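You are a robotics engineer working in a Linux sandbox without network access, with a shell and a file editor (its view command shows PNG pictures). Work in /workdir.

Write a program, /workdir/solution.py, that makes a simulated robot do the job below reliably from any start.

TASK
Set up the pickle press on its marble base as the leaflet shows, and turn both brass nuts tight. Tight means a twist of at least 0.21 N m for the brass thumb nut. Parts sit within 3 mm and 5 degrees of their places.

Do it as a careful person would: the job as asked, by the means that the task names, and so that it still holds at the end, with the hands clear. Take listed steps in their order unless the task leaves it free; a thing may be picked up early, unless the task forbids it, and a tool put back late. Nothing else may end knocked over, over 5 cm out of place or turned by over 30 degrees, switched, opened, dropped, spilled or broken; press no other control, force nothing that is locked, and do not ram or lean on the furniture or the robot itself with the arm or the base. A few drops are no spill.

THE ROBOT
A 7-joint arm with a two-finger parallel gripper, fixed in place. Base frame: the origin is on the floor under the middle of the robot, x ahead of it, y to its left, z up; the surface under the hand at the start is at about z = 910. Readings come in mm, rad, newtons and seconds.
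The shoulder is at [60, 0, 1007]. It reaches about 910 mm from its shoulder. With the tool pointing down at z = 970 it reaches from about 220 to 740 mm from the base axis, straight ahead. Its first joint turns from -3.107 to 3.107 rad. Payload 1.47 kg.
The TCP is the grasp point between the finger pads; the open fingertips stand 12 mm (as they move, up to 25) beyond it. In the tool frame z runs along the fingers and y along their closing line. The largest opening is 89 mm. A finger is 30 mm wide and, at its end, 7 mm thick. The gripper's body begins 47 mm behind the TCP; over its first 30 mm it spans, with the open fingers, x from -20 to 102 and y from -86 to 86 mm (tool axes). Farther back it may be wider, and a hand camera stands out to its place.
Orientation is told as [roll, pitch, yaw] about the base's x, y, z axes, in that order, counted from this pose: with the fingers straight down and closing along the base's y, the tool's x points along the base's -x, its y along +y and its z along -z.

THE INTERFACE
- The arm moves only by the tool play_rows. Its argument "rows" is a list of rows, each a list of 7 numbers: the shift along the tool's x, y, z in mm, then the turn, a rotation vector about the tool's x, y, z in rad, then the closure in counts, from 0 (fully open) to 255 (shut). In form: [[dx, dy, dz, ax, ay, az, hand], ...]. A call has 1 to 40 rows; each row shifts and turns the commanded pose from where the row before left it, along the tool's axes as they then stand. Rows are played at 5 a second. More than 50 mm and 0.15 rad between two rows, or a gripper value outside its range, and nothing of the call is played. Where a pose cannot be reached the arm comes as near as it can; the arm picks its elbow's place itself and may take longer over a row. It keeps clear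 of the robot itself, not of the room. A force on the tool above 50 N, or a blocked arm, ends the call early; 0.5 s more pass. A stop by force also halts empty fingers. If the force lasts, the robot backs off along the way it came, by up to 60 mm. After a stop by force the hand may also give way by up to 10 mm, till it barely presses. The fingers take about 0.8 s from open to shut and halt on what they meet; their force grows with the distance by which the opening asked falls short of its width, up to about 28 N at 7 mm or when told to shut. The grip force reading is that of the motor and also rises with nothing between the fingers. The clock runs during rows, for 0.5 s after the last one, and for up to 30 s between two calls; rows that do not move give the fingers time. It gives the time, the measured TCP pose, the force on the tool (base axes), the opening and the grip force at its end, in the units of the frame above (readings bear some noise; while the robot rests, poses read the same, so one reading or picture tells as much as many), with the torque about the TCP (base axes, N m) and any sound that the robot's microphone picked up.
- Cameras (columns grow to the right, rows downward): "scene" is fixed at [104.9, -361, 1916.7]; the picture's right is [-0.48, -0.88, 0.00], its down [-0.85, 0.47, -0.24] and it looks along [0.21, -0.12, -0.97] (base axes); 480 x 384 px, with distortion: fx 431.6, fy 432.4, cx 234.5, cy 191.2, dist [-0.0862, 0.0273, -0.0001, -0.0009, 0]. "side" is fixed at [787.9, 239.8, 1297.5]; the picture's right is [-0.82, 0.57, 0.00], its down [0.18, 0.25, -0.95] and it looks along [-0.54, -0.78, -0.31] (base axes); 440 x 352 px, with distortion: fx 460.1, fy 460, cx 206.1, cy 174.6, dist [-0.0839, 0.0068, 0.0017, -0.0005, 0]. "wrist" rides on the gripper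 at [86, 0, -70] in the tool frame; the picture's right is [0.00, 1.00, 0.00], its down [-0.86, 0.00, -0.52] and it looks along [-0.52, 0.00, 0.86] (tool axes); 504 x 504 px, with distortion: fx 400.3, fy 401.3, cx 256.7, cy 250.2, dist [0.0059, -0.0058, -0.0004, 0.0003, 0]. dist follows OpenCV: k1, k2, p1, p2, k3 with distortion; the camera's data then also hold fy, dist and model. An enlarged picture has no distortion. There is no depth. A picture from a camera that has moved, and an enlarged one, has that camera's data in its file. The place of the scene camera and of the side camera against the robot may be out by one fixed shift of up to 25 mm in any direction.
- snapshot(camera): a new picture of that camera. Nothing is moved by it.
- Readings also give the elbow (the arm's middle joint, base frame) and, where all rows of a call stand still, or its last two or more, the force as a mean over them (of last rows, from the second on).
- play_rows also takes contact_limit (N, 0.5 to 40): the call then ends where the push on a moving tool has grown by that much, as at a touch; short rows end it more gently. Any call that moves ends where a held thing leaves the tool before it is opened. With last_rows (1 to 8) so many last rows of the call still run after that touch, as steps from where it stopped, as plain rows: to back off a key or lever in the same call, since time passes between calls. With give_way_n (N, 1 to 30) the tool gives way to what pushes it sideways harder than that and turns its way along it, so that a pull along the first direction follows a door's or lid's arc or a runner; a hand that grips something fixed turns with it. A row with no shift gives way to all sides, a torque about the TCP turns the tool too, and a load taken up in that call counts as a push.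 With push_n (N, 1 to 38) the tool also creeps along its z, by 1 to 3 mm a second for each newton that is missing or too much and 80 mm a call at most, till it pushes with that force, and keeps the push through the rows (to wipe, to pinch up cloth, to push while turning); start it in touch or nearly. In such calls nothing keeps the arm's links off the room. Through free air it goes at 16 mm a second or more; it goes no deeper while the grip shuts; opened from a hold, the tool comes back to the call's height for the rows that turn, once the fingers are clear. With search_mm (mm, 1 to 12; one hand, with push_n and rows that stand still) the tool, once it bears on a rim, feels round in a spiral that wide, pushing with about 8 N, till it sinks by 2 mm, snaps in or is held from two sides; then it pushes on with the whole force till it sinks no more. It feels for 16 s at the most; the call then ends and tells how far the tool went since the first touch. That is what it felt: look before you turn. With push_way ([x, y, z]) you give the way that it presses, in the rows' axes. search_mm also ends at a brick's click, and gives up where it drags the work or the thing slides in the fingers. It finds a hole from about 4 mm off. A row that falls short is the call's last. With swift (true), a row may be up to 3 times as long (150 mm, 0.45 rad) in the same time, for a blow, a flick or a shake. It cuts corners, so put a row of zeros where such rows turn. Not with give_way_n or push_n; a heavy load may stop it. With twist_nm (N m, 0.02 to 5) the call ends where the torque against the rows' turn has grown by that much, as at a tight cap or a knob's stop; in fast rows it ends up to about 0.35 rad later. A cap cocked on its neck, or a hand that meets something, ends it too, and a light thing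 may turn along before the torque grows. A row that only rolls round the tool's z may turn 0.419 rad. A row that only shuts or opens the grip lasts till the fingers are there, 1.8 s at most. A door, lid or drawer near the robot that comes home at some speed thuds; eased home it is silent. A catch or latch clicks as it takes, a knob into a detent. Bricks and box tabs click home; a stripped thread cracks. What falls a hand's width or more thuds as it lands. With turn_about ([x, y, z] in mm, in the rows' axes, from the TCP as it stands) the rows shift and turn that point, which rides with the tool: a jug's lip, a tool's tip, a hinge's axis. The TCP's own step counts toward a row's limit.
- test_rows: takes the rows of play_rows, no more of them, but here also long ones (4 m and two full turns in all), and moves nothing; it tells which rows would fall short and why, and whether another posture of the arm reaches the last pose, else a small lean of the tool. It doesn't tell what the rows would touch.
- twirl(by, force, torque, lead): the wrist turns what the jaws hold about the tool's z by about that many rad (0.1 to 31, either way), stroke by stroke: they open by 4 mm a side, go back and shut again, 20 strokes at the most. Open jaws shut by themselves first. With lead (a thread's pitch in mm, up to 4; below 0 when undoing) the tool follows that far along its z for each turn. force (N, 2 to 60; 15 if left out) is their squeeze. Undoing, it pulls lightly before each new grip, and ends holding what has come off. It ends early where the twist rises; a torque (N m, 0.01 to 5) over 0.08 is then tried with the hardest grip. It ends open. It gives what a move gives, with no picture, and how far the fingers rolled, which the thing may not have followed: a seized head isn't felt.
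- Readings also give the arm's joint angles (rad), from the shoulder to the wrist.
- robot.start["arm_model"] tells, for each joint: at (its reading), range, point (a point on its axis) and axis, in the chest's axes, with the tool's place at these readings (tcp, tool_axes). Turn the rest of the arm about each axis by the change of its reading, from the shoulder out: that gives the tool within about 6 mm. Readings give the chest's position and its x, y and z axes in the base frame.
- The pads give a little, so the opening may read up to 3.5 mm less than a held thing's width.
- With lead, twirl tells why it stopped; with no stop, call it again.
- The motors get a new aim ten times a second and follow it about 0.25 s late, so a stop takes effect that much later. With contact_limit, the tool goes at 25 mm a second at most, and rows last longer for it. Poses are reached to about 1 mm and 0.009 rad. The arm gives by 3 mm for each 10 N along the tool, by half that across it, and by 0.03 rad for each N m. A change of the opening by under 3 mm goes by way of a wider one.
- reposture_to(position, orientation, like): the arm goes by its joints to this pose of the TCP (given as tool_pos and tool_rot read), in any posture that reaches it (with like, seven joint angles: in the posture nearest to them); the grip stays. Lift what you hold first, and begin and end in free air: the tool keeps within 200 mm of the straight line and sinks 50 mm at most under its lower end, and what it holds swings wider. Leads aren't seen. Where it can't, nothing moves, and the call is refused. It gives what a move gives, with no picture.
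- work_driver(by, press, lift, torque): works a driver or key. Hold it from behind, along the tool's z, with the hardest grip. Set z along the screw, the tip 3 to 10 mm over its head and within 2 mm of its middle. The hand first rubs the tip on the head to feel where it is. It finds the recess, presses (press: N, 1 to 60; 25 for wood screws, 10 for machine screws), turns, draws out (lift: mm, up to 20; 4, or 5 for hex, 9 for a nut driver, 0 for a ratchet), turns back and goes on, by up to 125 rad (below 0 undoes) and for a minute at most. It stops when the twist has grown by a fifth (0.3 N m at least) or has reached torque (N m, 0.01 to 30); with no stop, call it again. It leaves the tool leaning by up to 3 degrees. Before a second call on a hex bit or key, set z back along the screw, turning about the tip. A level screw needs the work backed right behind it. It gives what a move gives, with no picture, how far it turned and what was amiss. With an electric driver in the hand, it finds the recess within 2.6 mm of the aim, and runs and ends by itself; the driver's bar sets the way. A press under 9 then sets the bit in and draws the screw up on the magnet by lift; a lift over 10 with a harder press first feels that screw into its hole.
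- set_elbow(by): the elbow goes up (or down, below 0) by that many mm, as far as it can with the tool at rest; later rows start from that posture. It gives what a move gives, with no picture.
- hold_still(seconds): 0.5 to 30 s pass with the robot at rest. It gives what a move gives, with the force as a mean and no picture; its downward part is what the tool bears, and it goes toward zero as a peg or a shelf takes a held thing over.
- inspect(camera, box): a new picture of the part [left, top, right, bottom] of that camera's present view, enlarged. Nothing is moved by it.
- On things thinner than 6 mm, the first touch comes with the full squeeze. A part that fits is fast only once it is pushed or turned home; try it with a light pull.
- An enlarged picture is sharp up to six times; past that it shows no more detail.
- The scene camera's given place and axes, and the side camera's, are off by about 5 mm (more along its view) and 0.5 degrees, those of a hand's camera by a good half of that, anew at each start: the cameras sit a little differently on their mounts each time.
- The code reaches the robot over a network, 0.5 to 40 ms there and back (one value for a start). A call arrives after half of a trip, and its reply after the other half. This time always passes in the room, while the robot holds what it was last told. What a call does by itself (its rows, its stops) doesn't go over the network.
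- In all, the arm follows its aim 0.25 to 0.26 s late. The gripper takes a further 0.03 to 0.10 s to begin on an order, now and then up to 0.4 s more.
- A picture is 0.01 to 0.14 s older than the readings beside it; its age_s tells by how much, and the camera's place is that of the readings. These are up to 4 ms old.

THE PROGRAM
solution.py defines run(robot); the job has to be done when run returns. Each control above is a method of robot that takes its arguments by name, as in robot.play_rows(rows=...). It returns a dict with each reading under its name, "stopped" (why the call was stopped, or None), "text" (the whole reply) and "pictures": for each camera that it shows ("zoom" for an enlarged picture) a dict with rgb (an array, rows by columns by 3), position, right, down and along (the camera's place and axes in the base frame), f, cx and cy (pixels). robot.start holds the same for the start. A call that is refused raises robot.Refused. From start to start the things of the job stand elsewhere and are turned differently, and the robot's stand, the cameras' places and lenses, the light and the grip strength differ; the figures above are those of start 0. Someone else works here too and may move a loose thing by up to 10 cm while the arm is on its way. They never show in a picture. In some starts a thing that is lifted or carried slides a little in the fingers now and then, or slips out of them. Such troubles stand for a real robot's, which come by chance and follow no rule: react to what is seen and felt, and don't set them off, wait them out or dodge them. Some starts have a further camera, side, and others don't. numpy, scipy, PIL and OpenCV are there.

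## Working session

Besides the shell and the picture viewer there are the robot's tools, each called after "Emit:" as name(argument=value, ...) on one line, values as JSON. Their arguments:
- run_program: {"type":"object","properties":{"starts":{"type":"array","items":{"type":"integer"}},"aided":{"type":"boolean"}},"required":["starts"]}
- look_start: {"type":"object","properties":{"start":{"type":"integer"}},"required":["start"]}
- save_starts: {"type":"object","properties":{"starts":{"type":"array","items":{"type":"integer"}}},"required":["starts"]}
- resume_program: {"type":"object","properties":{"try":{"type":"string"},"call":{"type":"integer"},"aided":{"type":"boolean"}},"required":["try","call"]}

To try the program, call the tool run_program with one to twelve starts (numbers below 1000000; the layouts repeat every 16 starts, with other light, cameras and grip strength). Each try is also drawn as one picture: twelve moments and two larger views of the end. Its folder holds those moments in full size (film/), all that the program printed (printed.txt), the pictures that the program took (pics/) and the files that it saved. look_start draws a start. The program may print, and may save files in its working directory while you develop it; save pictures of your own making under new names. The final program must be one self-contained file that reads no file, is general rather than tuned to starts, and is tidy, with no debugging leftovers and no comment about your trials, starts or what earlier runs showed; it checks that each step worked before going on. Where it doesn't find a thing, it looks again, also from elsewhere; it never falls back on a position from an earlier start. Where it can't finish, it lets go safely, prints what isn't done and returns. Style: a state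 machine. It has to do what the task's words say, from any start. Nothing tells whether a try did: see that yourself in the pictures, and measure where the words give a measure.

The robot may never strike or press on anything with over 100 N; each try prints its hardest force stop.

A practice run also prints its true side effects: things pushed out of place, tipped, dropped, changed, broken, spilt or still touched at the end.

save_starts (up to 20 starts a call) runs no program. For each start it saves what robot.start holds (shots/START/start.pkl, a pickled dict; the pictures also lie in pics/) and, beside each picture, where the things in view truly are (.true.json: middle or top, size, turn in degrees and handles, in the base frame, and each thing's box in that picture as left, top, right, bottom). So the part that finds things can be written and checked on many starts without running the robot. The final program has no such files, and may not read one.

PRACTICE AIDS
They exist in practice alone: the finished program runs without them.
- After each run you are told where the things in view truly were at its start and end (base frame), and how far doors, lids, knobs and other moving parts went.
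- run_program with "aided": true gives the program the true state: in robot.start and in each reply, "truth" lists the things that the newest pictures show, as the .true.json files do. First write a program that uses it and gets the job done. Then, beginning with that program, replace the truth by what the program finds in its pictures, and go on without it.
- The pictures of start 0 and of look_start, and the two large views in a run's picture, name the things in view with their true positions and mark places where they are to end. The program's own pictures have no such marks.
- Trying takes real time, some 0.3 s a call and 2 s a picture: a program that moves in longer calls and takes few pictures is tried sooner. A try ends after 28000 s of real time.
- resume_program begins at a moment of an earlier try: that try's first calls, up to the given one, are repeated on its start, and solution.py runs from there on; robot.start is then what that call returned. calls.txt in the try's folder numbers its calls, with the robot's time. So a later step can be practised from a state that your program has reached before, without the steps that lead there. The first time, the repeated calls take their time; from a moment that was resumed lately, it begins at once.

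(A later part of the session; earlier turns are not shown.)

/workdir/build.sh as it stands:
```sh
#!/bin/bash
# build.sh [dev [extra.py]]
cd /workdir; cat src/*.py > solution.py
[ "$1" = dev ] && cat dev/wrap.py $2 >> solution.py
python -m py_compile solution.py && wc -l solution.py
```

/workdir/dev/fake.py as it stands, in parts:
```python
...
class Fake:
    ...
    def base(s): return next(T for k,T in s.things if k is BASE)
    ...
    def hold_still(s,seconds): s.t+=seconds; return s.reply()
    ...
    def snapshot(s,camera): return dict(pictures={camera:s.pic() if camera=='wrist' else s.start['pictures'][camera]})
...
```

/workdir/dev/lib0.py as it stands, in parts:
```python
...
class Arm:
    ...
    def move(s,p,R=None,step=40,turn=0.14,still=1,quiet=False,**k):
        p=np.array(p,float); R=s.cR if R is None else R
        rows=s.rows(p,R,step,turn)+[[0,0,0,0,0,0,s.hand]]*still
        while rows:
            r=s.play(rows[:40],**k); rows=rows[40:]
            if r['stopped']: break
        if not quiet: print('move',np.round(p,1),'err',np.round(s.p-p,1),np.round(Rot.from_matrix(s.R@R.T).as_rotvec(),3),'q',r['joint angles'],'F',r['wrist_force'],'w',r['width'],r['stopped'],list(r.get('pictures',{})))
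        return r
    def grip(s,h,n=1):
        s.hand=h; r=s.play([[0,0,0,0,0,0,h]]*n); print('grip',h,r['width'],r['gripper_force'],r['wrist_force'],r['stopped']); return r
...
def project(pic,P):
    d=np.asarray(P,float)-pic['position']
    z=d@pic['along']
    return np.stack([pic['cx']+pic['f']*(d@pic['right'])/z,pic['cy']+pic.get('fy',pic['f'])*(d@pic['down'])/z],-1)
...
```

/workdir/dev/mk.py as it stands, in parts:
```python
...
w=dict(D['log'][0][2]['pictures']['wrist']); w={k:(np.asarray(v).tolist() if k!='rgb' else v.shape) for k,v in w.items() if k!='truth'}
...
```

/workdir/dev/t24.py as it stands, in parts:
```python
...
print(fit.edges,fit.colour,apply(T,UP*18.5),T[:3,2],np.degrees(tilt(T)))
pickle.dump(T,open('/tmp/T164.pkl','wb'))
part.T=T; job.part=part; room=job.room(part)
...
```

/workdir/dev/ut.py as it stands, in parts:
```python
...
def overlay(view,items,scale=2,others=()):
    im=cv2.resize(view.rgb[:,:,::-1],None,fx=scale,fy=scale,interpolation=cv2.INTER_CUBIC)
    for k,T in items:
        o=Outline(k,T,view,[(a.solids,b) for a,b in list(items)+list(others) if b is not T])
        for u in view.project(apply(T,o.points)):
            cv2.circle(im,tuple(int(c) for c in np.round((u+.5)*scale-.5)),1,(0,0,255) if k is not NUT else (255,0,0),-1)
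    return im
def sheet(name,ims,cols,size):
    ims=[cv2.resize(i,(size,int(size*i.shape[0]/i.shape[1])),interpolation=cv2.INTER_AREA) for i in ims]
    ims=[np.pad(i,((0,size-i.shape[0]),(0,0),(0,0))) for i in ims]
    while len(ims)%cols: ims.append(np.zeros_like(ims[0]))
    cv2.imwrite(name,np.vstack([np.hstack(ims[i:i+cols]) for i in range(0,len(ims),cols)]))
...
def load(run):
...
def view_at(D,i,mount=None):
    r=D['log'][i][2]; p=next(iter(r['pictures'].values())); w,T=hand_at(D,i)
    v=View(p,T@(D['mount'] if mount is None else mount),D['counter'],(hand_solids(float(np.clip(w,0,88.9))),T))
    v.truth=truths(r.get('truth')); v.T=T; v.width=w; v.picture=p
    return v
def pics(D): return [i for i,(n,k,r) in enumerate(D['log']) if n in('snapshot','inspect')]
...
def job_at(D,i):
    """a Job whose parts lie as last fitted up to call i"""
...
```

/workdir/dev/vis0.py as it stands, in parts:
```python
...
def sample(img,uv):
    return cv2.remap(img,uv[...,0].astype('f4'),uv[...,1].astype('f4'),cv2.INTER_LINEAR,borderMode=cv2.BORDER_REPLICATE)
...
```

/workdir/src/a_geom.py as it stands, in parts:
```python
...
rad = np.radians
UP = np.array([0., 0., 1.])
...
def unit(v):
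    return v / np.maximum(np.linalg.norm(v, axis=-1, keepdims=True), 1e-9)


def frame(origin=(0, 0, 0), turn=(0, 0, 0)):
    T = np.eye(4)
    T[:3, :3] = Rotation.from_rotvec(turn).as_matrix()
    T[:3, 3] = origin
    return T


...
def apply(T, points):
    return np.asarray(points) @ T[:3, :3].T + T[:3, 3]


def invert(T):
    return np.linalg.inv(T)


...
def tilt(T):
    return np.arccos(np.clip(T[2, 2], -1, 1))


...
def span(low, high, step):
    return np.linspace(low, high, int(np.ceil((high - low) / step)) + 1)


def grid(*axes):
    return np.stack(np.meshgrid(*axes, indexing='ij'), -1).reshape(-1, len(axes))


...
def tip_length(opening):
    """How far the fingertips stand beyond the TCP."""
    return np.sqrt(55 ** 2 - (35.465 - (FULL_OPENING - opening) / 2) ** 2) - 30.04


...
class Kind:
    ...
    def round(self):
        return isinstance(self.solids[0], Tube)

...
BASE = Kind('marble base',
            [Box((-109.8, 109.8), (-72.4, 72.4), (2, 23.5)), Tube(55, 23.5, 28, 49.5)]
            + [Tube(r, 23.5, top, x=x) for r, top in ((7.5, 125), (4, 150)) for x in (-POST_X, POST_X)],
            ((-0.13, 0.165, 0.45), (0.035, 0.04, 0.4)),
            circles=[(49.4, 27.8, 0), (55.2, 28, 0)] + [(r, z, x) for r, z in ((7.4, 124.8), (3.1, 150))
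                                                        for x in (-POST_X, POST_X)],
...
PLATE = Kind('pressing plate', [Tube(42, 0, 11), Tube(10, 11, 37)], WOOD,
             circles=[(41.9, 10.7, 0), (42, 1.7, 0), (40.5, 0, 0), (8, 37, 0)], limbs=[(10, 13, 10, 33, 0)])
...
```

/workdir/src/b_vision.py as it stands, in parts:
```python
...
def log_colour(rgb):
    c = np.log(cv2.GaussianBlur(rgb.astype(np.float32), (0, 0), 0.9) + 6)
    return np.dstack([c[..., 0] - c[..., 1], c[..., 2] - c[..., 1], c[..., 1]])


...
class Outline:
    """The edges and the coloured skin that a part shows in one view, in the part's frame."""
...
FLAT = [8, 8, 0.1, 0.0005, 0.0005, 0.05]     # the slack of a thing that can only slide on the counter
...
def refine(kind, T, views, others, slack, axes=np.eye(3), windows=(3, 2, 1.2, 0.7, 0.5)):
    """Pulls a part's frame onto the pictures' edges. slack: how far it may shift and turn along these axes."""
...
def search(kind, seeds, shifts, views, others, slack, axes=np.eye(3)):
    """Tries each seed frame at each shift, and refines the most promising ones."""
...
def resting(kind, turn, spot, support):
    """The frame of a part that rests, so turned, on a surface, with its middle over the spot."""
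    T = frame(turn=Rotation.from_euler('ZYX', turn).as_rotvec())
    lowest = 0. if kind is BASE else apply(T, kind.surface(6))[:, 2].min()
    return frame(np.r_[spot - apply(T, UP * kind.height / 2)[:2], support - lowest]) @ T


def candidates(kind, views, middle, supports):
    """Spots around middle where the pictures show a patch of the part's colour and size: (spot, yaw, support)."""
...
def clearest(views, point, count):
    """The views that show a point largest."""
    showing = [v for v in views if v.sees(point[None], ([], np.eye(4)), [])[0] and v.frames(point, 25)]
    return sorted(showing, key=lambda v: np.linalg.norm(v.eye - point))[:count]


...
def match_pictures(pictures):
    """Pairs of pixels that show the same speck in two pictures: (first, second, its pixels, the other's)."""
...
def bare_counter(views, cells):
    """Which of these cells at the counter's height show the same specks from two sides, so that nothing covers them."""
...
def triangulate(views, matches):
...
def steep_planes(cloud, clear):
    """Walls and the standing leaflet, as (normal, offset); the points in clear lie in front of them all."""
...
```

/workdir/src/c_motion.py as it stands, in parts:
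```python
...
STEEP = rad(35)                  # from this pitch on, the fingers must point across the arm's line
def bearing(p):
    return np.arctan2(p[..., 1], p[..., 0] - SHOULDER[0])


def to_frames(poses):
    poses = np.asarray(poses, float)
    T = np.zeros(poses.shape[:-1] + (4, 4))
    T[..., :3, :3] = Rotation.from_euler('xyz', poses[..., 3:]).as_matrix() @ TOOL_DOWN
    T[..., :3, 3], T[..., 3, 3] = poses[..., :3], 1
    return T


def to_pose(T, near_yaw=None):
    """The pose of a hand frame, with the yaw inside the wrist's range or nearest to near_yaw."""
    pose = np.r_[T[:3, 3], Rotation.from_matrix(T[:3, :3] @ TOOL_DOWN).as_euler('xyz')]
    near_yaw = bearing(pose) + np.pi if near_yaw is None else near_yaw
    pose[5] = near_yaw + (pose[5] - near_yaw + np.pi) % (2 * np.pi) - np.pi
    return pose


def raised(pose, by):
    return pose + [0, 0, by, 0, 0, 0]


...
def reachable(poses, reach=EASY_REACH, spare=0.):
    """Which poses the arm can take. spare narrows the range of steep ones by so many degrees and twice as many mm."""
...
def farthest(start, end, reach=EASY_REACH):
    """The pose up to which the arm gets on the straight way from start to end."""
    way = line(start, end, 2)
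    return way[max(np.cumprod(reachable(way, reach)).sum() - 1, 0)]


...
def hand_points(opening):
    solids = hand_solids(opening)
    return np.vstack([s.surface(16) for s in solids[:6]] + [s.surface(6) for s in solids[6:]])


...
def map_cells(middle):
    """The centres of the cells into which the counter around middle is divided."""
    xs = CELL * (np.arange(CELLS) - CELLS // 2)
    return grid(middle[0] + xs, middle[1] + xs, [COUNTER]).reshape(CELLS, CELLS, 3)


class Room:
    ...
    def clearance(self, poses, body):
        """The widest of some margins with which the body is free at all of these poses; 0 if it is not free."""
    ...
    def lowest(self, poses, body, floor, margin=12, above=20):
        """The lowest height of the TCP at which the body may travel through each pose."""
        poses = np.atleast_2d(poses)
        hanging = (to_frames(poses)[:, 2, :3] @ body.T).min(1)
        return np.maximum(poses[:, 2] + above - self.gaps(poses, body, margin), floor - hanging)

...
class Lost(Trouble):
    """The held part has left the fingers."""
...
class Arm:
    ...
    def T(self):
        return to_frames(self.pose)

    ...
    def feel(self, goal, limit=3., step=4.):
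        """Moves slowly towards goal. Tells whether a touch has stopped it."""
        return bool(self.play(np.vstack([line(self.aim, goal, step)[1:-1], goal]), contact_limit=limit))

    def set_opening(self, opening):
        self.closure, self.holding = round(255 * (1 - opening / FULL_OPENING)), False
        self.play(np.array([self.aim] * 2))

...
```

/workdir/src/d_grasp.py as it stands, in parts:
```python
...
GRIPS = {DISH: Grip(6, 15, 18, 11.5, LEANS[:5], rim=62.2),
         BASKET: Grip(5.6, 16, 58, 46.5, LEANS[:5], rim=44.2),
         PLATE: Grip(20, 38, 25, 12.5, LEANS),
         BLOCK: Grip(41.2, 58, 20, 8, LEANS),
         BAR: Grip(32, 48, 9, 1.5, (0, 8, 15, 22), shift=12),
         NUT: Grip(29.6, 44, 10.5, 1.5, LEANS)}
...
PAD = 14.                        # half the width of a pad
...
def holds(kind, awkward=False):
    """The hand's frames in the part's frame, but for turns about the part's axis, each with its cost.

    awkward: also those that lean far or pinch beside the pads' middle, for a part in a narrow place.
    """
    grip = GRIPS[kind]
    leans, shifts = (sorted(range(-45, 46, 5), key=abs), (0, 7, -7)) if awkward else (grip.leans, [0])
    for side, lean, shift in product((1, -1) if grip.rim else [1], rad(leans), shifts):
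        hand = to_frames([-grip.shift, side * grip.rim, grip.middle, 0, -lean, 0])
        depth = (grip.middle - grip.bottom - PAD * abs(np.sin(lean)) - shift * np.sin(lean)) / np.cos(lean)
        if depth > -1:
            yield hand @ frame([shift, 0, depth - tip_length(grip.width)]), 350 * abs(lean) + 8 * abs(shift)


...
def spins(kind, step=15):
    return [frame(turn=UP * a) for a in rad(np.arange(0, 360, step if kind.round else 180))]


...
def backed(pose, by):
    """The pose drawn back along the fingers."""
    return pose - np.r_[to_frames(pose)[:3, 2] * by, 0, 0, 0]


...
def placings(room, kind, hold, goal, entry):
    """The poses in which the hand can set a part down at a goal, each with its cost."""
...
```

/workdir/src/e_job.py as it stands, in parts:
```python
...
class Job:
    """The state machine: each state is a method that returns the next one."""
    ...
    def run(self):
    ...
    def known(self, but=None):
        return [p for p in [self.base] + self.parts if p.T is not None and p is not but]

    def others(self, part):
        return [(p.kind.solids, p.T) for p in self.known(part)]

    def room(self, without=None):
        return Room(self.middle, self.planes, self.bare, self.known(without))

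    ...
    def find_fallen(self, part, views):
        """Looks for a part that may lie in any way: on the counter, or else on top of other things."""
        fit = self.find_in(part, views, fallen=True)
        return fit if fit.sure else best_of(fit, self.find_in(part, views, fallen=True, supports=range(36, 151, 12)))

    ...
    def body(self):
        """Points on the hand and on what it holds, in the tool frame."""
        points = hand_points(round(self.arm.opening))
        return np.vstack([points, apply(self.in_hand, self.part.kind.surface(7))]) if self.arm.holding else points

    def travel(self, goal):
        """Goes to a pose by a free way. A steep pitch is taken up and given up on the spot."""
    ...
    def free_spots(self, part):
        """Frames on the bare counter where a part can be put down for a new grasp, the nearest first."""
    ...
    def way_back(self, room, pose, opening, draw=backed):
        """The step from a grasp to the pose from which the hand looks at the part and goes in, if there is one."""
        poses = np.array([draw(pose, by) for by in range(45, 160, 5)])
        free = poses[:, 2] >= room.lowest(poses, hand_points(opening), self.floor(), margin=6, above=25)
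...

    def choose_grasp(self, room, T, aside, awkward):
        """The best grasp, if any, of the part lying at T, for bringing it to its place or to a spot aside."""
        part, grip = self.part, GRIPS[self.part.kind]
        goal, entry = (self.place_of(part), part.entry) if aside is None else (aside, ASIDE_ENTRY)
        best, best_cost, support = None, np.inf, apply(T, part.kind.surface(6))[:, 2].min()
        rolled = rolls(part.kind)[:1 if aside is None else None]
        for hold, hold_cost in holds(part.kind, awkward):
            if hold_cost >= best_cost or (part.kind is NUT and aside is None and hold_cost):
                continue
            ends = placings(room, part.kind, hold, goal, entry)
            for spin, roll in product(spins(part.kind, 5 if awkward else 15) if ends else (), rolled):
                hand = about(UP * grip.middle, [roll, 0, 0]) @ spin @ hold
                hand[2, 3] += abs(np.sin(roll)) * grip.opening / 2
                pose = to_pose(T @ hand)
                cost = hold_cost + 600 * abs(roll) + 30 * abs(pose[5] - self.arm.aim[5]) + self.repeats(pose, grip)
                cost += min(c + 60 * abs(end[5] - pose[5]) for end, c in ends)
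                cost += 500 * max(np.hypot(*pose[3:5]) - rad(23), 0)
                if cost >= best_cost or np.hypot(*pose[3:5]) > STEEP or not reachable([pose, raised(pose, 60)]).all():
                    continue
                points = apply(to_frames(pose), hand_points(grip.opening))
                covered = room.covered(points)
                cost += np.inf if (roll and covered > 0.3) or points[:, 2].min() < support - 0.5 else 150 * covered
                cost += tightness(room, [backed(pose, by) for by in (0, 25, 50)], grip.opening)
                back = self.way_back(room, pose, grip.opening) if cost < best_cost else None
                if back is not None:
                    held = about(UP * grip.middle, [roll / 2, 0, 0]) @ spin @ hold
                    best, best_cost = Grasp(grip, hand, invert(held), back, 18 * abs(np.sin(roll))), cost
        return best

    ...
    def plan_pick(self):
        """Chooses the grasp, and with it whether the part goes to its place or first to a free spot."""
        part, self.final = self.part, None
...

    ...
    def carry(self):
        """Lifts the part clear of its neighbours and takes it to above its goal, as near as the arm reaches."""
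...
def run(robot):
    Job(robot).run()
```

```bash
cd /workdir && cat dev/wrap.py | cut -c1-200 | head -75
```

```text
# ======== development recorder ========
import pickle as _pk, time as _tm, traceback as _tb, io as _io, contextlib as _cl
_KN={'press base':BASE,'drip dish':DISH,'cucumber basket':BASKET,'wooden pressing plate':PLATE,'green pressing block':BLOCK,'cross bar':BAR,'brass thumb nut':NUT}
class _Rec:
    def __init__(s,r): s.r=r; s.start=r.start; s.Refused=r.Refused; s.log=[('start',{},r.start)]; s.truth=r.start.get('truth'); s.f=open('trace.txt','w'); s.t=0; s.fits=[]
    def w(s,*a): print(f'{len(s.log)-1:3d} {s.t:5.1f}',*a,file=s.f,flush=True)
    def __getattr__(s,n):
        def call(**k):
            try: r=getattr(s.r,n)(**k)
            except s.Refused as e: s.log.append((n,k,str(e))); s.w('REFUSED',n,e); raise
            s.log.append((n,k,r)); s.t=r.get('time_s',s.t)
            if r.get('pictures'): s.truth=r.get('truth')
            else:
                snd=[l for l in r['text'].split('\n') if 'sound' in l]
                o={a:b for a,b in k.items() if a not in('rows','like','position','orientation')}
                s.w('   ',n[:5],len(k.get('rows',[])) or '',o or '',r.get('tool_pos'),np.round(np.degrees(r.get('tool_rot',0))).astype(int),'F',r.get('mean force',r.get('wrist_force')),'T',r.get('wris
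            return r
        return call
def _cmp(rec,kind,T):
    c=apply(T,UP*kind.height/2); ts=[t for t in rec.truth or [] if _KN.get(t['name']) is kind]
    s=f'{kind.name} {np.round(c,1)} yaw {np.degrees(heading(T)):.1f} tilt {np.degrees(tilt(T)):.1f}'
    if ts:
        t=min(ts,key=lambda t:np.linalg.norm(t['centre']-c)); s+=f" ERR {np.round(c-t['centre'],1)} (yaw {t['yaw']:.0f} tilt {t['tilt']})"
    return s
_run=run
def run(robot):
    rec=_Rec(robot); g=globals()
    def wrap(name):
        f=getattr(Job,name)
        def h(self,*a,**k):
            rec.w('==',name,self.part.kind.name); t=_tm.process_time()
            try: return f(self,*a,**k)
            except Trouble as e: rec.w('!! TROUBLE',e); raise
            finally:
                if name=='survey':
                    rec.w('mount',np.round(self.arm.mount[:3,3],2),'planes',[(np.round(n,3),round(d)) for n,d in self.planes],'cpu',round(_tm.process_time()-t,1))
                    rec.truth=rec.start.get('truth')
                    for p in self.known(): rec.w('  ',_cmp(rec,p.kind,p.T))
                if name=='measure_in_hand': rec.w('  in hand',np.round(self.in_hand[:3,3],1),np.round(self.in_hand[:3,2],3))
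        setattr(Job,name,h)
    for n in _STATES:
        if hasattr(Job,n): wrap(n)
    for n in ('search','find','refine','follow'):
        def mk(n,f):
            def h(kind,*a,**k):
                rec.depth=getattr(rec,'__dict__').get('depth',0)+1
                try: fit=f(kind,*a,**k)
                finally: rec.depth-=1
                if rec.depth==0:
                    rec.w('  ',n,f'e{fit.edges:.2f} c{fit.colour:.2f}',_cmp(rec,kind,fit.T)); rec.fits.append((len(rec.log)-1,n,kind.name,fit.T,fit.edges,fit.colour))
                return fit
            return h
        g[n]=mk(n,g[n])
    job=Job(rec)
    try: (g.get('_main') or (lambda j:j.run()))(job)
    except BaseException: rec.w(_tb.format_exc()); print(_tb.format_exc()[-500:])
    finally: _pk.dump(dict(log=rec.log,fits=rec.fits,mount=job.arm.mount,counter=job.arm.counter,planes=job.planes,bare=job.bare,middle=job.middle),open('log.pkl','wb'))
_STATES='survey review locate approach take carry set_down let_go check_placed screw recover finish give_up measure_in_hand drag audit start_thread tighten put_aside caught check_press'.split()
```

```bash
cd /workdir && grep -E "find e0\.[6-9]" runs/043_start164/trace.txt | tail -4 | cut -c1-140; cat > dev/resurvey.py <<'E'

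# ======== development scenario: goes on after a drop, with a survey of its own ========
_init=Job.__init__
def _again(job,rec):
    st=dict(rec.r.hold_still(seconds=0.5)); st['pictures']={c:rec.r.snapshot(camera=c)['pictures'][c] for c in ('scene','wrist')}
    rec.start=st; rec.log[0]=('start',{},st); _init(job,rec)
Job.__init__=_again
def _main(job):
    survey,nx=job.survey,job.next_part
    def s():
        survey()
        for p in job.parts[:2]: p.T,p.done=job.base.T@frame(p.seat),True
        p=job.parts[2]; p.T,p.dropped,p.hint=None,True,np.array([400,-590,1040.])
        return job.next_part
    job.survey=s
    job.next_part=lambda: None if job.parts[2].done else nx()
    job.run()
E
./build.sh dev dev/resurvey.py
```

```text
630 1547.9    find e0.86 c0.11 thumb nut [ 468.1 -522.1  949.7] yaw -59.3 tilt 120.9
639 1589.1    find e0.68 c0.01 thumb nut [ 447.4 -497.8  947.9] yaw 179.9 tilt 115.5
704 1750.7    find e0.81 c0.09 thumb nut [ 484.  -527.9  924.2] yaw -30.3 tilt 57.8
741 1852.2    find e0.63 c0.00 thumb nut [ 423.8 -551.2  949. ] yaw -58.5 tilt 90.1
1856 solution.py
```

Emit:
resume_program(try="042_start164", call=96)

```text
start 164: the program ran to its end; ended at 979 s after 517 calls; force stops 0; side effects: none; picture: runs/044_start164/film.png
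truly, at the start (base frame, mm): press base middle [389.0, -502.0, 985.0], turned -135.0 degrees; drip dish middle [594.0, -370.0, 934.0], turned -135.0 degrees; cucumber basket middle [467.0, -298.0, 955.0], turned -29.0 degrees; wooden pressing plate middle [295.0, -679.0, 940.0], turned -132.0 degrees; green pressing block middle [229.0, -626.0, 942.0], turned -132.0 degrees; cross bar middle [181.0, -707.0, 939.0], turned -42.0 degrees; brass thumb nut middle [204.0, -560.0, 930.0], turned -132.0 degrees; brass thumb nut middle [150.0, -600.0, 930.0], turned -13.0 degrees; blender plug middle [-53.0, -562.0, 1060.0], turned 135.0 degrees; bar board middle [223.0, -661.0, 920.0], turned -132.0 degrees
truly, at the end (base frame, mm): press base middle [389.0, -502.0, 985.0], turned -135.0 degrees; drip dish middle [388.0, -501.0, 946.0], turned -136.0 degrees; cucumber basket middle [389.0, -503.0, 972.0], turned -29.0 degrees; wooden pressing plate middle [432.0, -619.0, 953.0], turned -111.0 degrees; green pressing block middle [229.0, -626.0, 942.0], turned -132.0 degrees; cross bar middle [181.0, -707.0, 939.0], turned -42.0 degrees; brass thumb nut middle [204.0, -560.0, 930.0], turned -132.0 degrees; brass thumb nut middle [150.0, -600.0, 930.0], turned -13.0 degrees; blender plug middle [-53.0, -562.0, 1060.0], turned 135.0 degrees; pickle press leaflet middle [544.0, -615.0, 1055.0], turned -135.0 degrees
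truly, parts that move: browning dial turns from 0 (shut) to 250 (open) degrees: 0 at the start, 0 to 0 on the way, 0 at the end; bowl cupboard drawer slides from 0 (shut) to 475 (open) mm: 0 at the start, 0 to 0 on the way, 0 at the end; toaster lever slides from 0 (shut) to 48 (open) mm: -0 at the start, -0 to -0 on the way, -0 at the end; blender speed dial turns from 0 (shut) to 120 (open) degrees: 0 at the start, 0 to 0 on the way, 0 at the end
marble base: it is nowhere to be seen
marble base: it is nowhere to be seen
marble base: it is nowhere to be seen
marble base: it is nowhere to be seen
marble base: it is nowhere to be seen
marble base: it is nowhere to be seen
marble base: it is nowhere to be seen
marble base: it is nowhere to be seen
marble base: it is nowhere to be seen
marble base: it is nowhere to be seen
marble base: it is nowhere to be seen
marble base: it is nowhere to be seen
marble base: it is nowhere to be seen
marble base: it is nowhere to be seen
marble base: it is nowhere to be seen
marble base: it is nowhere to be seen
Not done: drip dish, cucumber basket, pressing plate, pressing block, cross bar, thumb nut, thumb nut
```

```bash
cd /workdir && cp release_041.py solution.py; grep -E "find|mount" runs/044_start164/trace.txt | head -12 | cut -c1-150; ls -la runs/044_start164/log.pkl; ls runs/044_start164/pics | grep png | head -50 | tr '\n' ' '
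```

```text
  4 176.4    find e0.00 c0.00 marble base [ 0.  0. 75.] yaw 0.0 tilt 0.0
 32 205.8    find e0.00 c0.00 marble base [ 0.  0. 75.] yaw 0.0 tilt 0.0
 32 205.8    find e0.66 c0.57 drip dish [ 388.7 -501.2  945.7] yaw 0.0 tilt 0.4
 32 205.8    find e0.86 c0.84 cucumber basket [ 389.5 -502.8  971.4] yaw -3.8 tilt 0.1
 32 205.8    find e0.42 c0.72 pressing plate [ 229.4 -770.   946.6] yaw 0.0 tilt 0.2
 32 205.8    find e0.96 c0.85 pressing block [ 229.5 -626.6  941.9] yaw -3.3 tilt 0.8
 32 205.8    find e0.92 c0.96 cross bar [ 180.6 -708.   938.8] yaw 138.0 tilt 0.9
 32 205.8    find e0.86 c0.94 thumb nut [ 204.4 -559.5  929.4] yaw 0.1 tilt 0.4
 32 205.8    find e0.90 c0.94 thumb nut [ 150.2 -600.1  929.1] yaw -0.2 tilt 0.5
 32 205.8 mount [ 8.637e+01  4.000e-02 -7.373e+01] planes [] cpu 18.6
 36 224.2    find e0.00 c0.00 marble base [ 0.  0. 75.] yaw 0.0 tilt 0.0
 64 253.6    find e0.00 c0.00 marble base [ 0.  0. 75.] yaw 0.0 tilt 0.0
-rw-r--r-- 1 agent agent 123829719 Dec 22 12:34 runs/044_start164/log.pkl
118_scene.png 119_wrist.png 123_wrist.png 127_wrist.png 131_wrist.png 134_wrist.png 137_wrist.png 141_wrist.png 144_wrist.png 147_wrist.png 151_wrist.png 154_wrist.png 159_wrist.png 163_wrist.png 166_wrist.png 169_wrist.png 173_wrist.png 176_wrist.png 179_wrist.png 183_wrist.png 186_wrist.png 189_wrist.png 194_wrist.png 198_wrist.png 201_wrist.png 204_wrist.png 207_wrist.png 211_wrist.png 214_wrist.png 217_wrist.png 220_wrist.png 223_wrist.png 228_wrist.png 232_wrist.png 235_wrist.png 238_wrist.png 241_wrist.png 245_wrist.png 248_wrist.png 251_wrist.png 254_wrist.png 257_wrist.png 262_wrist.png 266_wrist.png 269_wrist.png 272_wrist.png 275_wrist.png 278_wrist.png 282_wrist.png 285_wrist.png 
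```

```bash
cd /workdir && cat > dev/t26.py <<'E'
exec(open('/workdir/dev/ut.py').read())
D=load('044_start164'); D['log']=D['log'][:34]; D['fits']=[f for f in D['fits'] if f[0]<34]
ids=[i for i in pics(D) if i>0]; V=[view_at(D,i) for i in ids]
B=frame([389,-502,910],UP*rad(-135)); D['fits']=[(0,'refine','marble base',B,1,1)]+[f for f in D['fits'] if f[2]!='pressing plate']+[(0,'x','pressing plate',frame([432,-619,930]),1,1)]
D['middle']=B[:3,3]; job=job_at(D,33); job.base.T=refine(BASE,B,V,job.others(job.base),FLAT).T; print(job.base.T[:3,3])
D['fits'][0]=(0,'refine','marble base',job.base.T,1,1)
matches=match_pictures([v.picture for v in V]); part=job.parts[2]; part.T=None
D['planes']=job.planes=steep_planes(triangulate(V,matches),np.array([p.middle for p in job.known()])); D['bare']=job.bare=bare_counter(V,map_cells(job.middle))
print(job.planes)
for v in V[:5]:
    o=Outline(BASE,job.base.T,v,job.others(job.base))
    if len(o.skin): print('base colour',len(o.skin),np.median(sample(log_colour(v.rgb)-np.float32(v.counter),v.project(apply(job.base.T,o.skin)))[0],0),BASE.colour)
fit=job.find_fallen(part,V); T=fit.T; print(fit.edges,fit.colour,apply(T,UP*18.5),T[:3,2],np.degrees(tilt(T)))
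pickle.dump(D,open('runs/044_start164/log.pkl','wb')); pickle.dump(T,open('/tmp/T164b.pkl','wb'))
part.T=T; job.part=part; print(job.plan_pick())
near=clearest(V,part.middle,4); ims=[]
for v in near:
    im=overlay(v,[(PLATE,T)],others=[(p.kind,p.T) for p in job.known(part)]); u=np.int32(np.clip(v.project(part.middle)*2-200,0,608)); ims.append(im[u[1]:u[1]+400,u[0]:u[0]+400])
sheet('/tmp/o.png',ims,4,330)
E
time python3 dev/t26.py
```

```text
[ 389.31 -501.71  909.85]
[(array([-0.68,  0.67,  0.3 ]), np.float64(-447.183725441472)), (array([0.71, 0.7 , 0.  ]), np.float64(-448.56655675055185))]
base colour 177 [-0.11  0.15  0.13] ((-0.13, 0.165, 0.45), (0.035, 0.04, 0.4))
base colour 174 [-0.09  0.14  0.12] ((-0.13, 0.165, 0.45), (0.035, 0.04, 0.4))
base colour 112 [-0.07  0.12 -0.15] ((-0.13, 0.165, 0.45), (0.035, 0.04, 0.4))
base colour 67 [-0.07  0.12 -0.16] ((-0.13, 0.165, 0.45), (0.035, 0.04, 0.4))
base colour 28 [-0.06  0.1  -0.14] ((-0.13, 0.165, 0.45), (0.035, 0.04, 0.4))
0.3987780966209106 0.8460484153972521 [ 140.77 -652.37  952.16] [ 0.51  0.35 -0.78] 141.42554388517036
True
real	1m17.967s
user	1m14.192s
sys	0m2.152s
```

View /tmp/o.png

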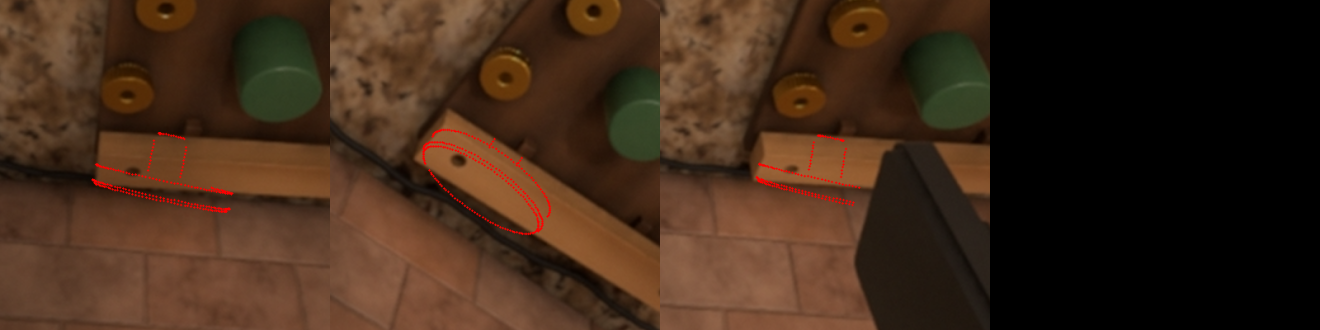

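```bash
cd /workdir && cat > dev/t27.py <<'E'
exec(open('/workdir/dev/ut.py').read())
D=load('044_start164'); V=[view_at(D,i) for i in pics(D) if i>0]; c=np.array([432,-619,953.]); ims=[]
for v in clearest(V,c,4):
    u=np.int32(np.clip(v.project(c)-80,0,344)); ims.append(cv2.resize(v.rgb[u[1]:u[1]+160,u[0]:u[0]+160,::-1],(330,330),interpolation=cv2.INTER_CUBIC))
sheet('/tmp/o.png',ims,4,300)
print([(s.round(),h) for s,y,h in candidates(PLATE,V,D['middle'],(0,12,22))])
E
time python3 dev/t27.py; nproc; uptime
```

```text
[(array([ 234., -789.]), np.float64(910.0)), (array([ 132., -663.]), np.float64(932.0)), (array([ 153., -717.]), np.float64(910.0)), (array([ 441., -654.]), np.float64(932.0)), (array([ 294., -654.]), np.float64(932.0)), (array([  78., -570.]), np.float64(910.0)), (array([ 336., -795.]), np.float64(910.0)), (array([ 636., -537.]), np.float64(932.0))]
2
 12:37:16 up 37 min,  0 users,  load average: 0.72, 0.40, 0.26
real	0m1.175s
user	0m1.156s
sys	0m0.233s
```

View /tmp/o.png

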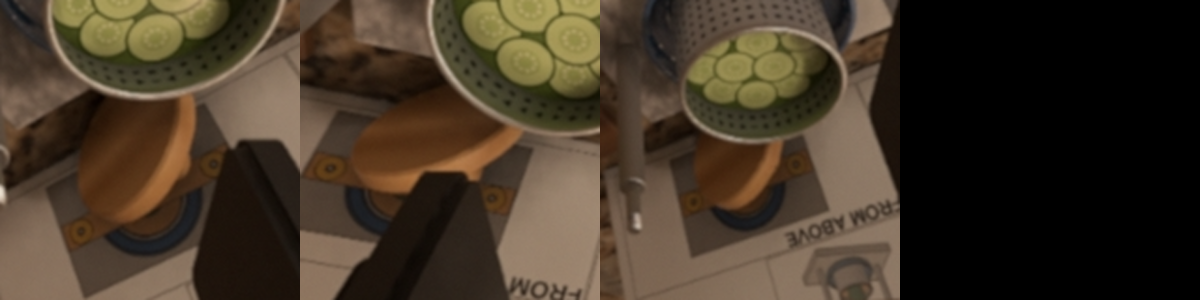

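```bash
cd /workdir && cat > dev/t28.py <<'E'
exec(open('/workdir/dev/ut.py').read())
D=load('044_start164'); V=[view_at(D,i) for i in pics(D) if i>0]; c=np.array([432,-619,953.]); job=job_at(D,33); part=job.part=job.parts[2]
seeds=[resting(PLATE,t,c[:2],910) for t in rad(grid(np.arange(0,360,15),[80,90,100,110],[0]))]
fit=search(PLATE,seeds,grid(span(-6,6,1.5),span(-6,6,1.5),[0.]),clearest(V,c,4),job.others(part),[10,10,8,.3,.3,.3]); T=fit.T
print(fit.edges,fit.colour,apply(T,UP*18.5),T[:3,2],np.degrees(tilt(T)))
def plan(T):
    part.T=T; t=time.time(); ok=job.plan_pick()
    if not ok: return f'no way ({time.time()-t:.0f}s)'
    pose=to_pose(T@job.grasp.hand); return f'w{job.grasp.grip.width} {np.degrees(pose[3:5]).round()} {np.degrees(pose[5]-bearing(pose)):.0f} cl{job.room(part).clearance([pose],hand_points(job.grasp.grip.opening))} ({time.time()-t:.0f}s)'
print('on edge',plan(T)); print('tilted',plan(pickle.load(open('/tmp/T164.pkl','rb'))))
pickle.dump(T,open('/tmp/T164b.pkl','wb'))
E
time python3 dev/t28.py
```

```text
0.7777004936564498 0.6292376457264064 [ 432.08 -619.17  952.92] [ 0.93 -0.36  0.05] 87.33302129012012
on edge no way (0s)
tilted w20 [-14. -13.] 346 cl6 (2s)
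real	0m7.895s
user	0m7.988s
sys	0m0.108s
```

```bash
cd /workdir && cat > dev/tip.py <<'E'

# ======== development scenario: lets a part tip off the base's far edge ========
PATIENCE=5
def _main(job):
    arm,rec=job.arm,job.robot; carry,nx=job.carry,job.next_part; todo=list(_SPOTS)
    job.parts[2].T=frame([295.4,-679.5,922])
    def staged():
        part=job.part
        if not todo or job.aside is not None or part is not job.parts[todo[0][0]]: return carry()
        _,x,y=todo.pop(0); room,body=job.room(part),job.body(); best=[]
        for s in spins(part.kind,5):
            pose=to_pose(frame([x,y,938])@s@invert(job.in_hand)); pose[2]=max(pose[2],room.lowest(pose,hand_points(38),0,6,3)[0])
            if reachable([pose,raised(pose,max(1075-pose[2],0))]).all(): best.append((pose[2]+3*abs(pose[5]-arm.aim[5]),pose))
        pose=min(best,key=lambda b:b[0])[1]; rec.w('~~ STAGE',pose.round(2))
        arm.move(farthest(arm.aim,raised(arm.aim,90))); job.travel(raised(pose,max(1075-pose[2],0))); arm.feel(pose)
        arm.set_opening(GRIPS[part.kind].opening); raise Lost('staged')
    job.carry=staged
    job.next_part=lambda: None if job.parts[_LAST].done else nx()
    job.run()
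E
sed -n 78,82p runs/042_start164/calls.txt; python3 dev/mk.py 044_start164 33 "_SPOTS=[(2,399,-608),(2,470,-537)]; _LAST=2" dev/tip.py
```

```text
78 144.1 s play_rows
79 144.2 s inspect
80 144.7 s snapshot
81 147.1 s play_rows
82 150.4 s play_rows
1874 solution.py
[('drip dish', np.True_), ('cucumber basket', np.True_), ('pressing plate', np.False_), ('pressing block', np.False_), ('cross bar', np.False_), ('thumb nut', np.False_), ('thumb nut', np.False_)]
```

Emit:
resume_program(try="042_start164", call=81)

```text
start 164: the program ran to its end; ended at 341 s after 81 calls; force stops 0; side effects: none; picture: runs/045_start164/film.png
truly, at the start (base frame, mm): press base middle [389.0, -502.0, 985.0], turned -135.0 degrees; drip dish middle [594.0, -370.0, 934.0], turned -135.0 degrees; cucumber basket middle [467.0, -298.0, 955.0], turned -29.0 degrees; wooden pressing plate middle [295.0, -679.0, 940.0], turned -132.0 degrees; green pressing block middle [229.0, -626.0, 942.0], turned -132.0 degrees; cross bar middle [181.0, -707.0, 939.0], turned -42.0 degrees; brass thumb nut middle [204.0, -560.0, 930.0], turned -132.0 degrees; brass thumb nut middle [150.0, -600.0, 930.0], turned -13.0 degrees; blender plug middle [-53.0, -562.0, 1060.0], turned 135.0 degrees; bar board middle [223.0, -661.0, 920.0], turned -132.0 degrees
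truly, at the end (base frame, mm): press base middle [389.0, -502.0, 985.0], turned -135.0 degrees; drip dish middle [388.0, -501.0, 946.0], turned -136.0 degrees; cucumber basket middle [389.0, -503.0, 972.0], turned -29.0 degrees; wooden pressing plate middle [401.0, -612.0, 947.0], turned -135.0 degrees; green pressing block middle [229.0, -626.0, 942.0], turned -132.0 degrees; cross bar middle [181.0, -707.0, 939.0], turned -42.0 degrees; brass thumb nut middle [204.0, -560.0, 930.0], turned -132.0 degrees; brass thumb nut middle [150.0, -600.0, 930.0], turned -13.0 degrees; pickle press leaflet middle [544.0, -615.0, 1055.0], turned -135.0 degrees; bar board middle [223.0, -661.0, 920.0], turned -132.0 degrees; dish board middle [537.0, -353.0, 916.0], turned -135.0 degrees; nearly spent towel roll middle [613.0, -714.0, 932.0], turned -127.0 degrees; wine glass middle [410.0, -860.0, 1032.0], turned -135.0 degrees; browning dial middle [733.0, -543.0, 948.0], turned to 0.0 degrees (shut 0.0, open 250.0); binder clip middle [550.0, -882.0, 1067.0], turned -55.0 degrees; bowl cupboard drawer middle [237.0, -484.0, 786.0], slid to 0.0 (shut 0.0, open 475.0)
truly, parts that move: browning dial turns from 0 (shut) to 250 (open) degrees: 0 at the start, 0 to 0 on the way, 0 at the end; bowl cupboard drawer slides from 0 (shut) to 475 (open) mm: 0 at the start, 0 to 0 on the way, 0 at the end; toaster lever slides from 0 (shut) to 48 (open) mm: -0 at the start, -0 to -0 on the way, -0 at the end; blender speed dial turns from 0 (shut) to 120 (open) degrees: 0 at the start, 0 to 0 on the way, 0 at the end
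pressing plate: it slipped out of the fingers
pressing plate: the hand finds no way to take it
pressing plate: the hand finds no way to take it
pressing plate: the hand finds no way to take it
pressing plate: the hand finds no way to take it
Not done: pressing plate, pressing block, cross bar, thumb nut, thumb nut
```

```bash
cd /workdir && cp release_041.py solution.py; grep -E "find|follow|STAGE|TROUBLE|left the" runs/045_start164/trace.txt | cut -c1-150; ls -la runs/045_start164/log.pkl
```

```text
  4 151.6    follow e0.93 c0.83 pressing plate [ 295.8 -679.2  940.6] yaw -0.0 tilt 0.0
  8 156.0    follow e0.91 c0.77 pressing plate [ 296.1 -679.   940.6] yaw 0.0 tilt 0.1
 10 159.3 ~~ STAGE [ 3.9875e+02 -6.0511e+02  9.9559e+02 -0.0000e+00 -2.6000e-01  4.8000e+00]
 22 176.8    find e0.79 c0.85 pressing plate [ 401.  -612.6  946.9] yaw -26.8 tilt 31.7
 22 176.8 !! TROUBLE the hand finds no way to take it
 30 196.3    find e0.89 c0.88 pressing plate [ 400.8 -612.2  947.4] yaw -58.4 tilt 32.4
 30 196.3 !! TROUBLE the hand finds no way to take it
 38 212.2    find e0.90 c0.87 pressing plate [ 400.9 -611.9  947.6] yaw -55.2 tilt 32.4
 38 212.2 !! TROUBLE the hand finds no way to take it
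 46 227.4    find e0.66 c0.72 pressing plate [ 395.3 -605.1  936. ] yaw -30.1 tilt 157.6
 46 227.4    find e0.64 c0.76 pressing plate [ 392.8 -593.7  949.7] yaw -30.2 tilt 144.8
 74 287.8    find e0.68 c0.78 pressing plate [ 401.5 -612.6  949.5] yaw -27.8 tilt 27.8
 74 287.8    find e0.58 c0.73 pressing plate [ 400.2 -602.7  963.5] yaw -56.9 tilt 27.1
 79 331.9    follow e0.87 c0.79 pressing plate [ 401.2 -612.   946.8] yaw 0.9 tilt 32.1
 79 331.9 !! TROUBLE the hand finds no way to take it
-rw-r--r-- 1 agent agent 16567550 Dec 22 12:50 runs/045_start164/log.pkl
```

```bash
cd /workdir && cat > dev/t29.py <<'E'
exec(open('/workdir/dev/ut.py').read())
D=load('045_start164'); job=job_at(D,38); part=job.part; T=part.T; room=job.room(part); print(part.kind.name,T[:3,2],job.planes[0])
pickle.dump(T,open('/tmp/T164c.pkl','wb'))
g=GRIPS[PLATE]; out=[]; spots=job.free_spots(part)[:9:4]
for lean,dx in product(rad(np.arange(20,66,5)),(0,4,7,10)):
    h=to_frames([0,0,g.middle,0,-lean,0]); depth=(g.middle-g.bottom-PAD*abs(np.sin(lean))-dx*np.sin(lean))/np.cos(lean)
    h=h@frame([dx,0,depth-tip_length(g.width)])
    z=np.arange(12,35.1,0.5); q=apply(invert(h),np.outer(z,UP)); held=((np.abs(q[:,0])<PAD)&(q[:,2]<tip_length(g.width))).sum()*0.5
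    ok=[]
    for spin in spins(PLATE,5):
        pose=to_pose(T@spin@h)
        if np.hypot(*pose[3:5])>STEEP or not reachable(pose): continue
        cl=room.clearance([backed(pose,b) for b in (0,25,50)],hand_points(38))
        if cl: ok.append(f"{np.degrees(pose[5]-bearing(pose)):.0f}:{cl}{'' if reachable(raised(pose,60)) else 'R'}{'' if job.way_back(room,pose,38) is not None else 'B'}")
    if ok: print(round(np.degrees(lean)),dx,'depth',round(depth,1),'held',held,len(placings(room,PLATE,h,spots[0],16)),' '.join(ok[:9]))
E
time python3 dev/t29.py
```

```text
pressing plate [ 0.38 -0.38  0.84] (array([-0.68,  0.67,  0.3 ]), -447.183725441472)
40 4 depth 1.2 held 12.0 13 346:6R
40 7 depth -1.3 held 8.5 13 346:6R
40 10 depth -3.8 held 1.5 12 342:2RB 346:6R
45 4 depth -0.3 held 10.0 13 348:6
45 7 depth -3.3 held 5.0 11 32:2RB 347:6
45 10 depth -6.3 held 0.0 10 14:2 33:6RB 347:2
50 0 depth 2.8 held 14.5 0 34:6R 38:2RB
50 4 depth -2.0 held 7.0 0 14:2 35:2R
50 7 depth -5.6 held 0.5 0 31:2
50 10 depth -9.2 held 0.0 0 32:2
55 4 depth -3.9 held 3.5 0 30:2 40:2RB
55 7 depth -8.2 held 0.0 0 40:2RB
55 10 depth -12.5 held 0.0 0 34:2
real	0m1.210s
user	0m1.157s
sys	0m0.127s
```

```bash
cd /workdir && sed -i 's/(0, 7, -7)) if awkward/(0, 4, -4)) if awkward/' src/d_grasp.py && sed -i 's/spins(part.kind, 5 if awkward else 15)/spins(part.kind, 3 if awkward else 15)/' src/e_job.py && cat > dev/t30.py <<'E'
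# plates leaning on the base's far edge: is there a grasp, and a way out with it?
exec(open('/workdir/dev/ut.py').read())
D=load('045_start164'); job=job_at(D,38); part=job.part; M=job.base.T[:3,3]; far=unit(np.array([1,-1,0.])); side=np.cross(UP,far); aim=job.arm.aim
Ts=[('164',pickle.load(open('/tmp/T164.pkl','rb'))),('164c',pickle.load(open('/tmp/T164c.pkl','rb')))]
for a,s in product(rad([20,28,36,45]),(-95,-70,-45,-20,5)):
    Ts.append((f'{np.degrees(a):.0f} {s}',frame(M+side*s+far*(72.4+23.5/np.tan(a)),side*a)@frame(-41*far)))
for name,T in Ts:
    part.T=T; job.arm.holding=False; job.arm.aim=aim; t=time.time(); ok=job.plan_pick(); msg='no way'
    if ok:
        g=job.grasp; pose=to_pose(T@g.hand); msg=f'w{g.grip.width} {np.degrees(pose[3:5]).round()} {np.degrees(pose[5]-bearing(pose)):.0f} cl{job.room(part).clearance([pose],hand_points(g.grip.opening))}'
        def fol(l,step=35): job.arm.aim=l[-1][-1]
        job.arm.follow=fol; job.arm.settle=lambda p=None:None
        try:
            job.arm.reading=dict(job.arm.reading,width=g.grip.opening); job.travel(pose+g.back); msg+=' in'
            job.in_hand=g.in_hand; job.arm.holding=True; job.taken=pose; job.arm.reading=dict(job.arm.reading,width=g.grip.width); job.arm.aim=raised(pose,12); job.carry(); msg+=f' out {np.degrees(job.final[3:5]).round()} {np.degrees(job.final[5]-bearing(job.final)):.0f}'
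        except Trouble as e: msg+=f' {e}'
    print(name,msg,f'{time.time()-t:.0f}s',flush=True)
E
time python3 dev/t30.py
```

```text
164 w20 [-14. -12.] 348 cl6 in out [  0. -35.] 335 3s
164c w20 [-21. -18.] 348 cl6 in out [  0. -45.] 338 3s
20 -95 w20 [  5. -21.] 30 cl6 in out [ -0. -40.] 40 3s
20 -70 w20 [  9. -21.] 36 cl2 in out [  0. -40.] 49 3s
20 -45 w20 [  1. -15.] 16 cl2 in out [  0. -35.] 27 3s
20 -20 w20 [ -9. -12.] 347 cl2 in out [  0. -30.] 341 3s
20 5 w20 [  1. -10.] 12 cl12 in out [  0. -30.] 27 3s
28 -95 w20 [  7. -18.] 29 cl6 in out [ -0. -45.] 40 3s
28 -70 w20 [-17. -16.] 347 cl6 in out [  0. -40.] 347 3s
28 -45 w20 [-15. -15.] 348 cl2 in out [  0. -40.] 335 3s
28 -20 w20 [-14. -15.] 348 cl2 in out [  0. -40.] 338 3s
28 5 w20 [ 1. -7.] 12 cl12 in out [  0. -35.] 27 3s
36 -95 no way 6s
36 -70 w20 [-22. -14.] 348 cl6 in out [ -0. -45.] 344 3s
36 -45 w20 [-0. -9.] 14 cl6 in out [  0. -45.] 24 3s
36 -20 w20 [ 2. -9.] 14 cl6 in out [  0. -45.] 27 3s
36 5 w20 [ 2. -9.] 12 cl12 in out [  0. -45.] 27 3s
45 -95 no way 5s
45 -70 no way 5s
45 -45 no way 5s
45 -20 no way 5s
45 5 no way 6s<string>:1456: UserWarning: Gimbal lock detected. Setting third angle to zero since it is not possible to uniquely determine all angles.

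real	1m21.004s
user	1m19.857s
sys	0m0.560s
```

```bash
cd /workdir && python3 dev/mk.py 044_start164 33 "_SPOTS=[(2,399,-608)]; _LAST=2" dev/tip.py | tail -1 | cut -c1-50
```

```text
[('drip dish', np.True_), ('cucumber basket', np.T
```

Emit:
resume_program(try="042_start164", call=81)

```text
start 164: the program ran to its end; ended at 507 s after 159 calls; force stops 0; side effects: none; picture: runs/046_start164/film.png
truly, at the start (base frame, mm): press base middle [389.0, -502.0, 985.0], turned -135.0 degrees; drip dish middle [594.0, -370.0, 934.0], turned -135.0 degrees; cucumber basket middle [467.0, -298.0, 955.0], turned -29.0 degrees; wooden pressing plate middle [295.0, -679.0, 940.0], turned -132.0 degrees; green pressing block middle [229.0, -626.0, 942.0], turned -132.0 degrees; cross bar middle [181.0, -707.0, 939.0], turned -42.0 degrees; brass thumb nut middle [204.0, -560.0, 930.0], turned -132.0 degrees; brass thumb nut middle [150.0, -600.0, 930.0], turned -13.0 degrees; blender plug middle [-53.0, -562.0, 1060.0], turned 135.0 degrees; bar board middle [223.0, -661.0, 920.0], turned -132.0 degrees
truly, at the end (base frame, mm): press base middle [389.0, -502.0, 985.0], turned -135.0 degrees; drip dish middle [388.0, -501.0, 946.0], turned -136.0 degrees; cucumber basket middle [389.0, -503.0, 972.0], turned -29.0 degrees; wooden pressing plate middle [402.0, -612.0, 947.0], turned -130.0 degrees; green pressing block middle [229.0, -626.0, 942.0], turned -132.0 degrees; cross bar middle [181.0, -707.0, 939.0], turned -42.0 degrees; brass thumb nut middle [204.0, -560.0, 930.0], turned -132.0 degrees; brass thumb nut middle [150.0, -600.0, 930.0], turned -13.0 degrees; pickle press leaflet middle [544.0, -615.0, 1055.0],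 turned -135.0 degrees; bar board middle [223.0, -661.0, 920.0], turned -132.0 degrees; nearly spent towel roll middle [613.0, -714.0, 932.0], turned -127.0 degrees; wine glass middle [410.0, -860.0, 1032.0], turned -135.0 degrees; dish board middle [537.0, -353.0, 916.0], turned -135.0 degrees; binder clip middle [550.0, -882.0, 1067.0], turned -55.0 degrees; blender speed dial middle [471.0, -912.0, 995.0], turned to 0.0 degrees (shut 0.0, open 120.0); browning dial middle [733.0, -543.0, 948.0], turned to 0.0 degrees (shut 0.0, open 250.0)
truly, parts that move: browning dial turns from 0 (shut) to 250 (open) degrees: 0 at the start, 0 to 0 on the way, 0 at the end; bowl cupboard drawer slides from 0 (shut) to 475 (open) mm: 0 at the start, 0 to 0 on the way, 0 at the end; toaster lever slides from 0 (shut) to 48 (open) mm: -0 at the start, -0 to -0 on the way, -0 at the end; blender speed dial turns from 0 (shut) to 120 (open) degrees: 0 at the start, 0 to 0 on the way, 0 at the end
pressing plate: staged
pressing plate: it is nowhere to be seen
pressing plate: it is not between the fingers
pressing plate: the hand finds no way to take it
pressing plate: it is not between the fingers
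Not done: pressing plate, pressing block, cross bar, thumb nut, thumb nut
```

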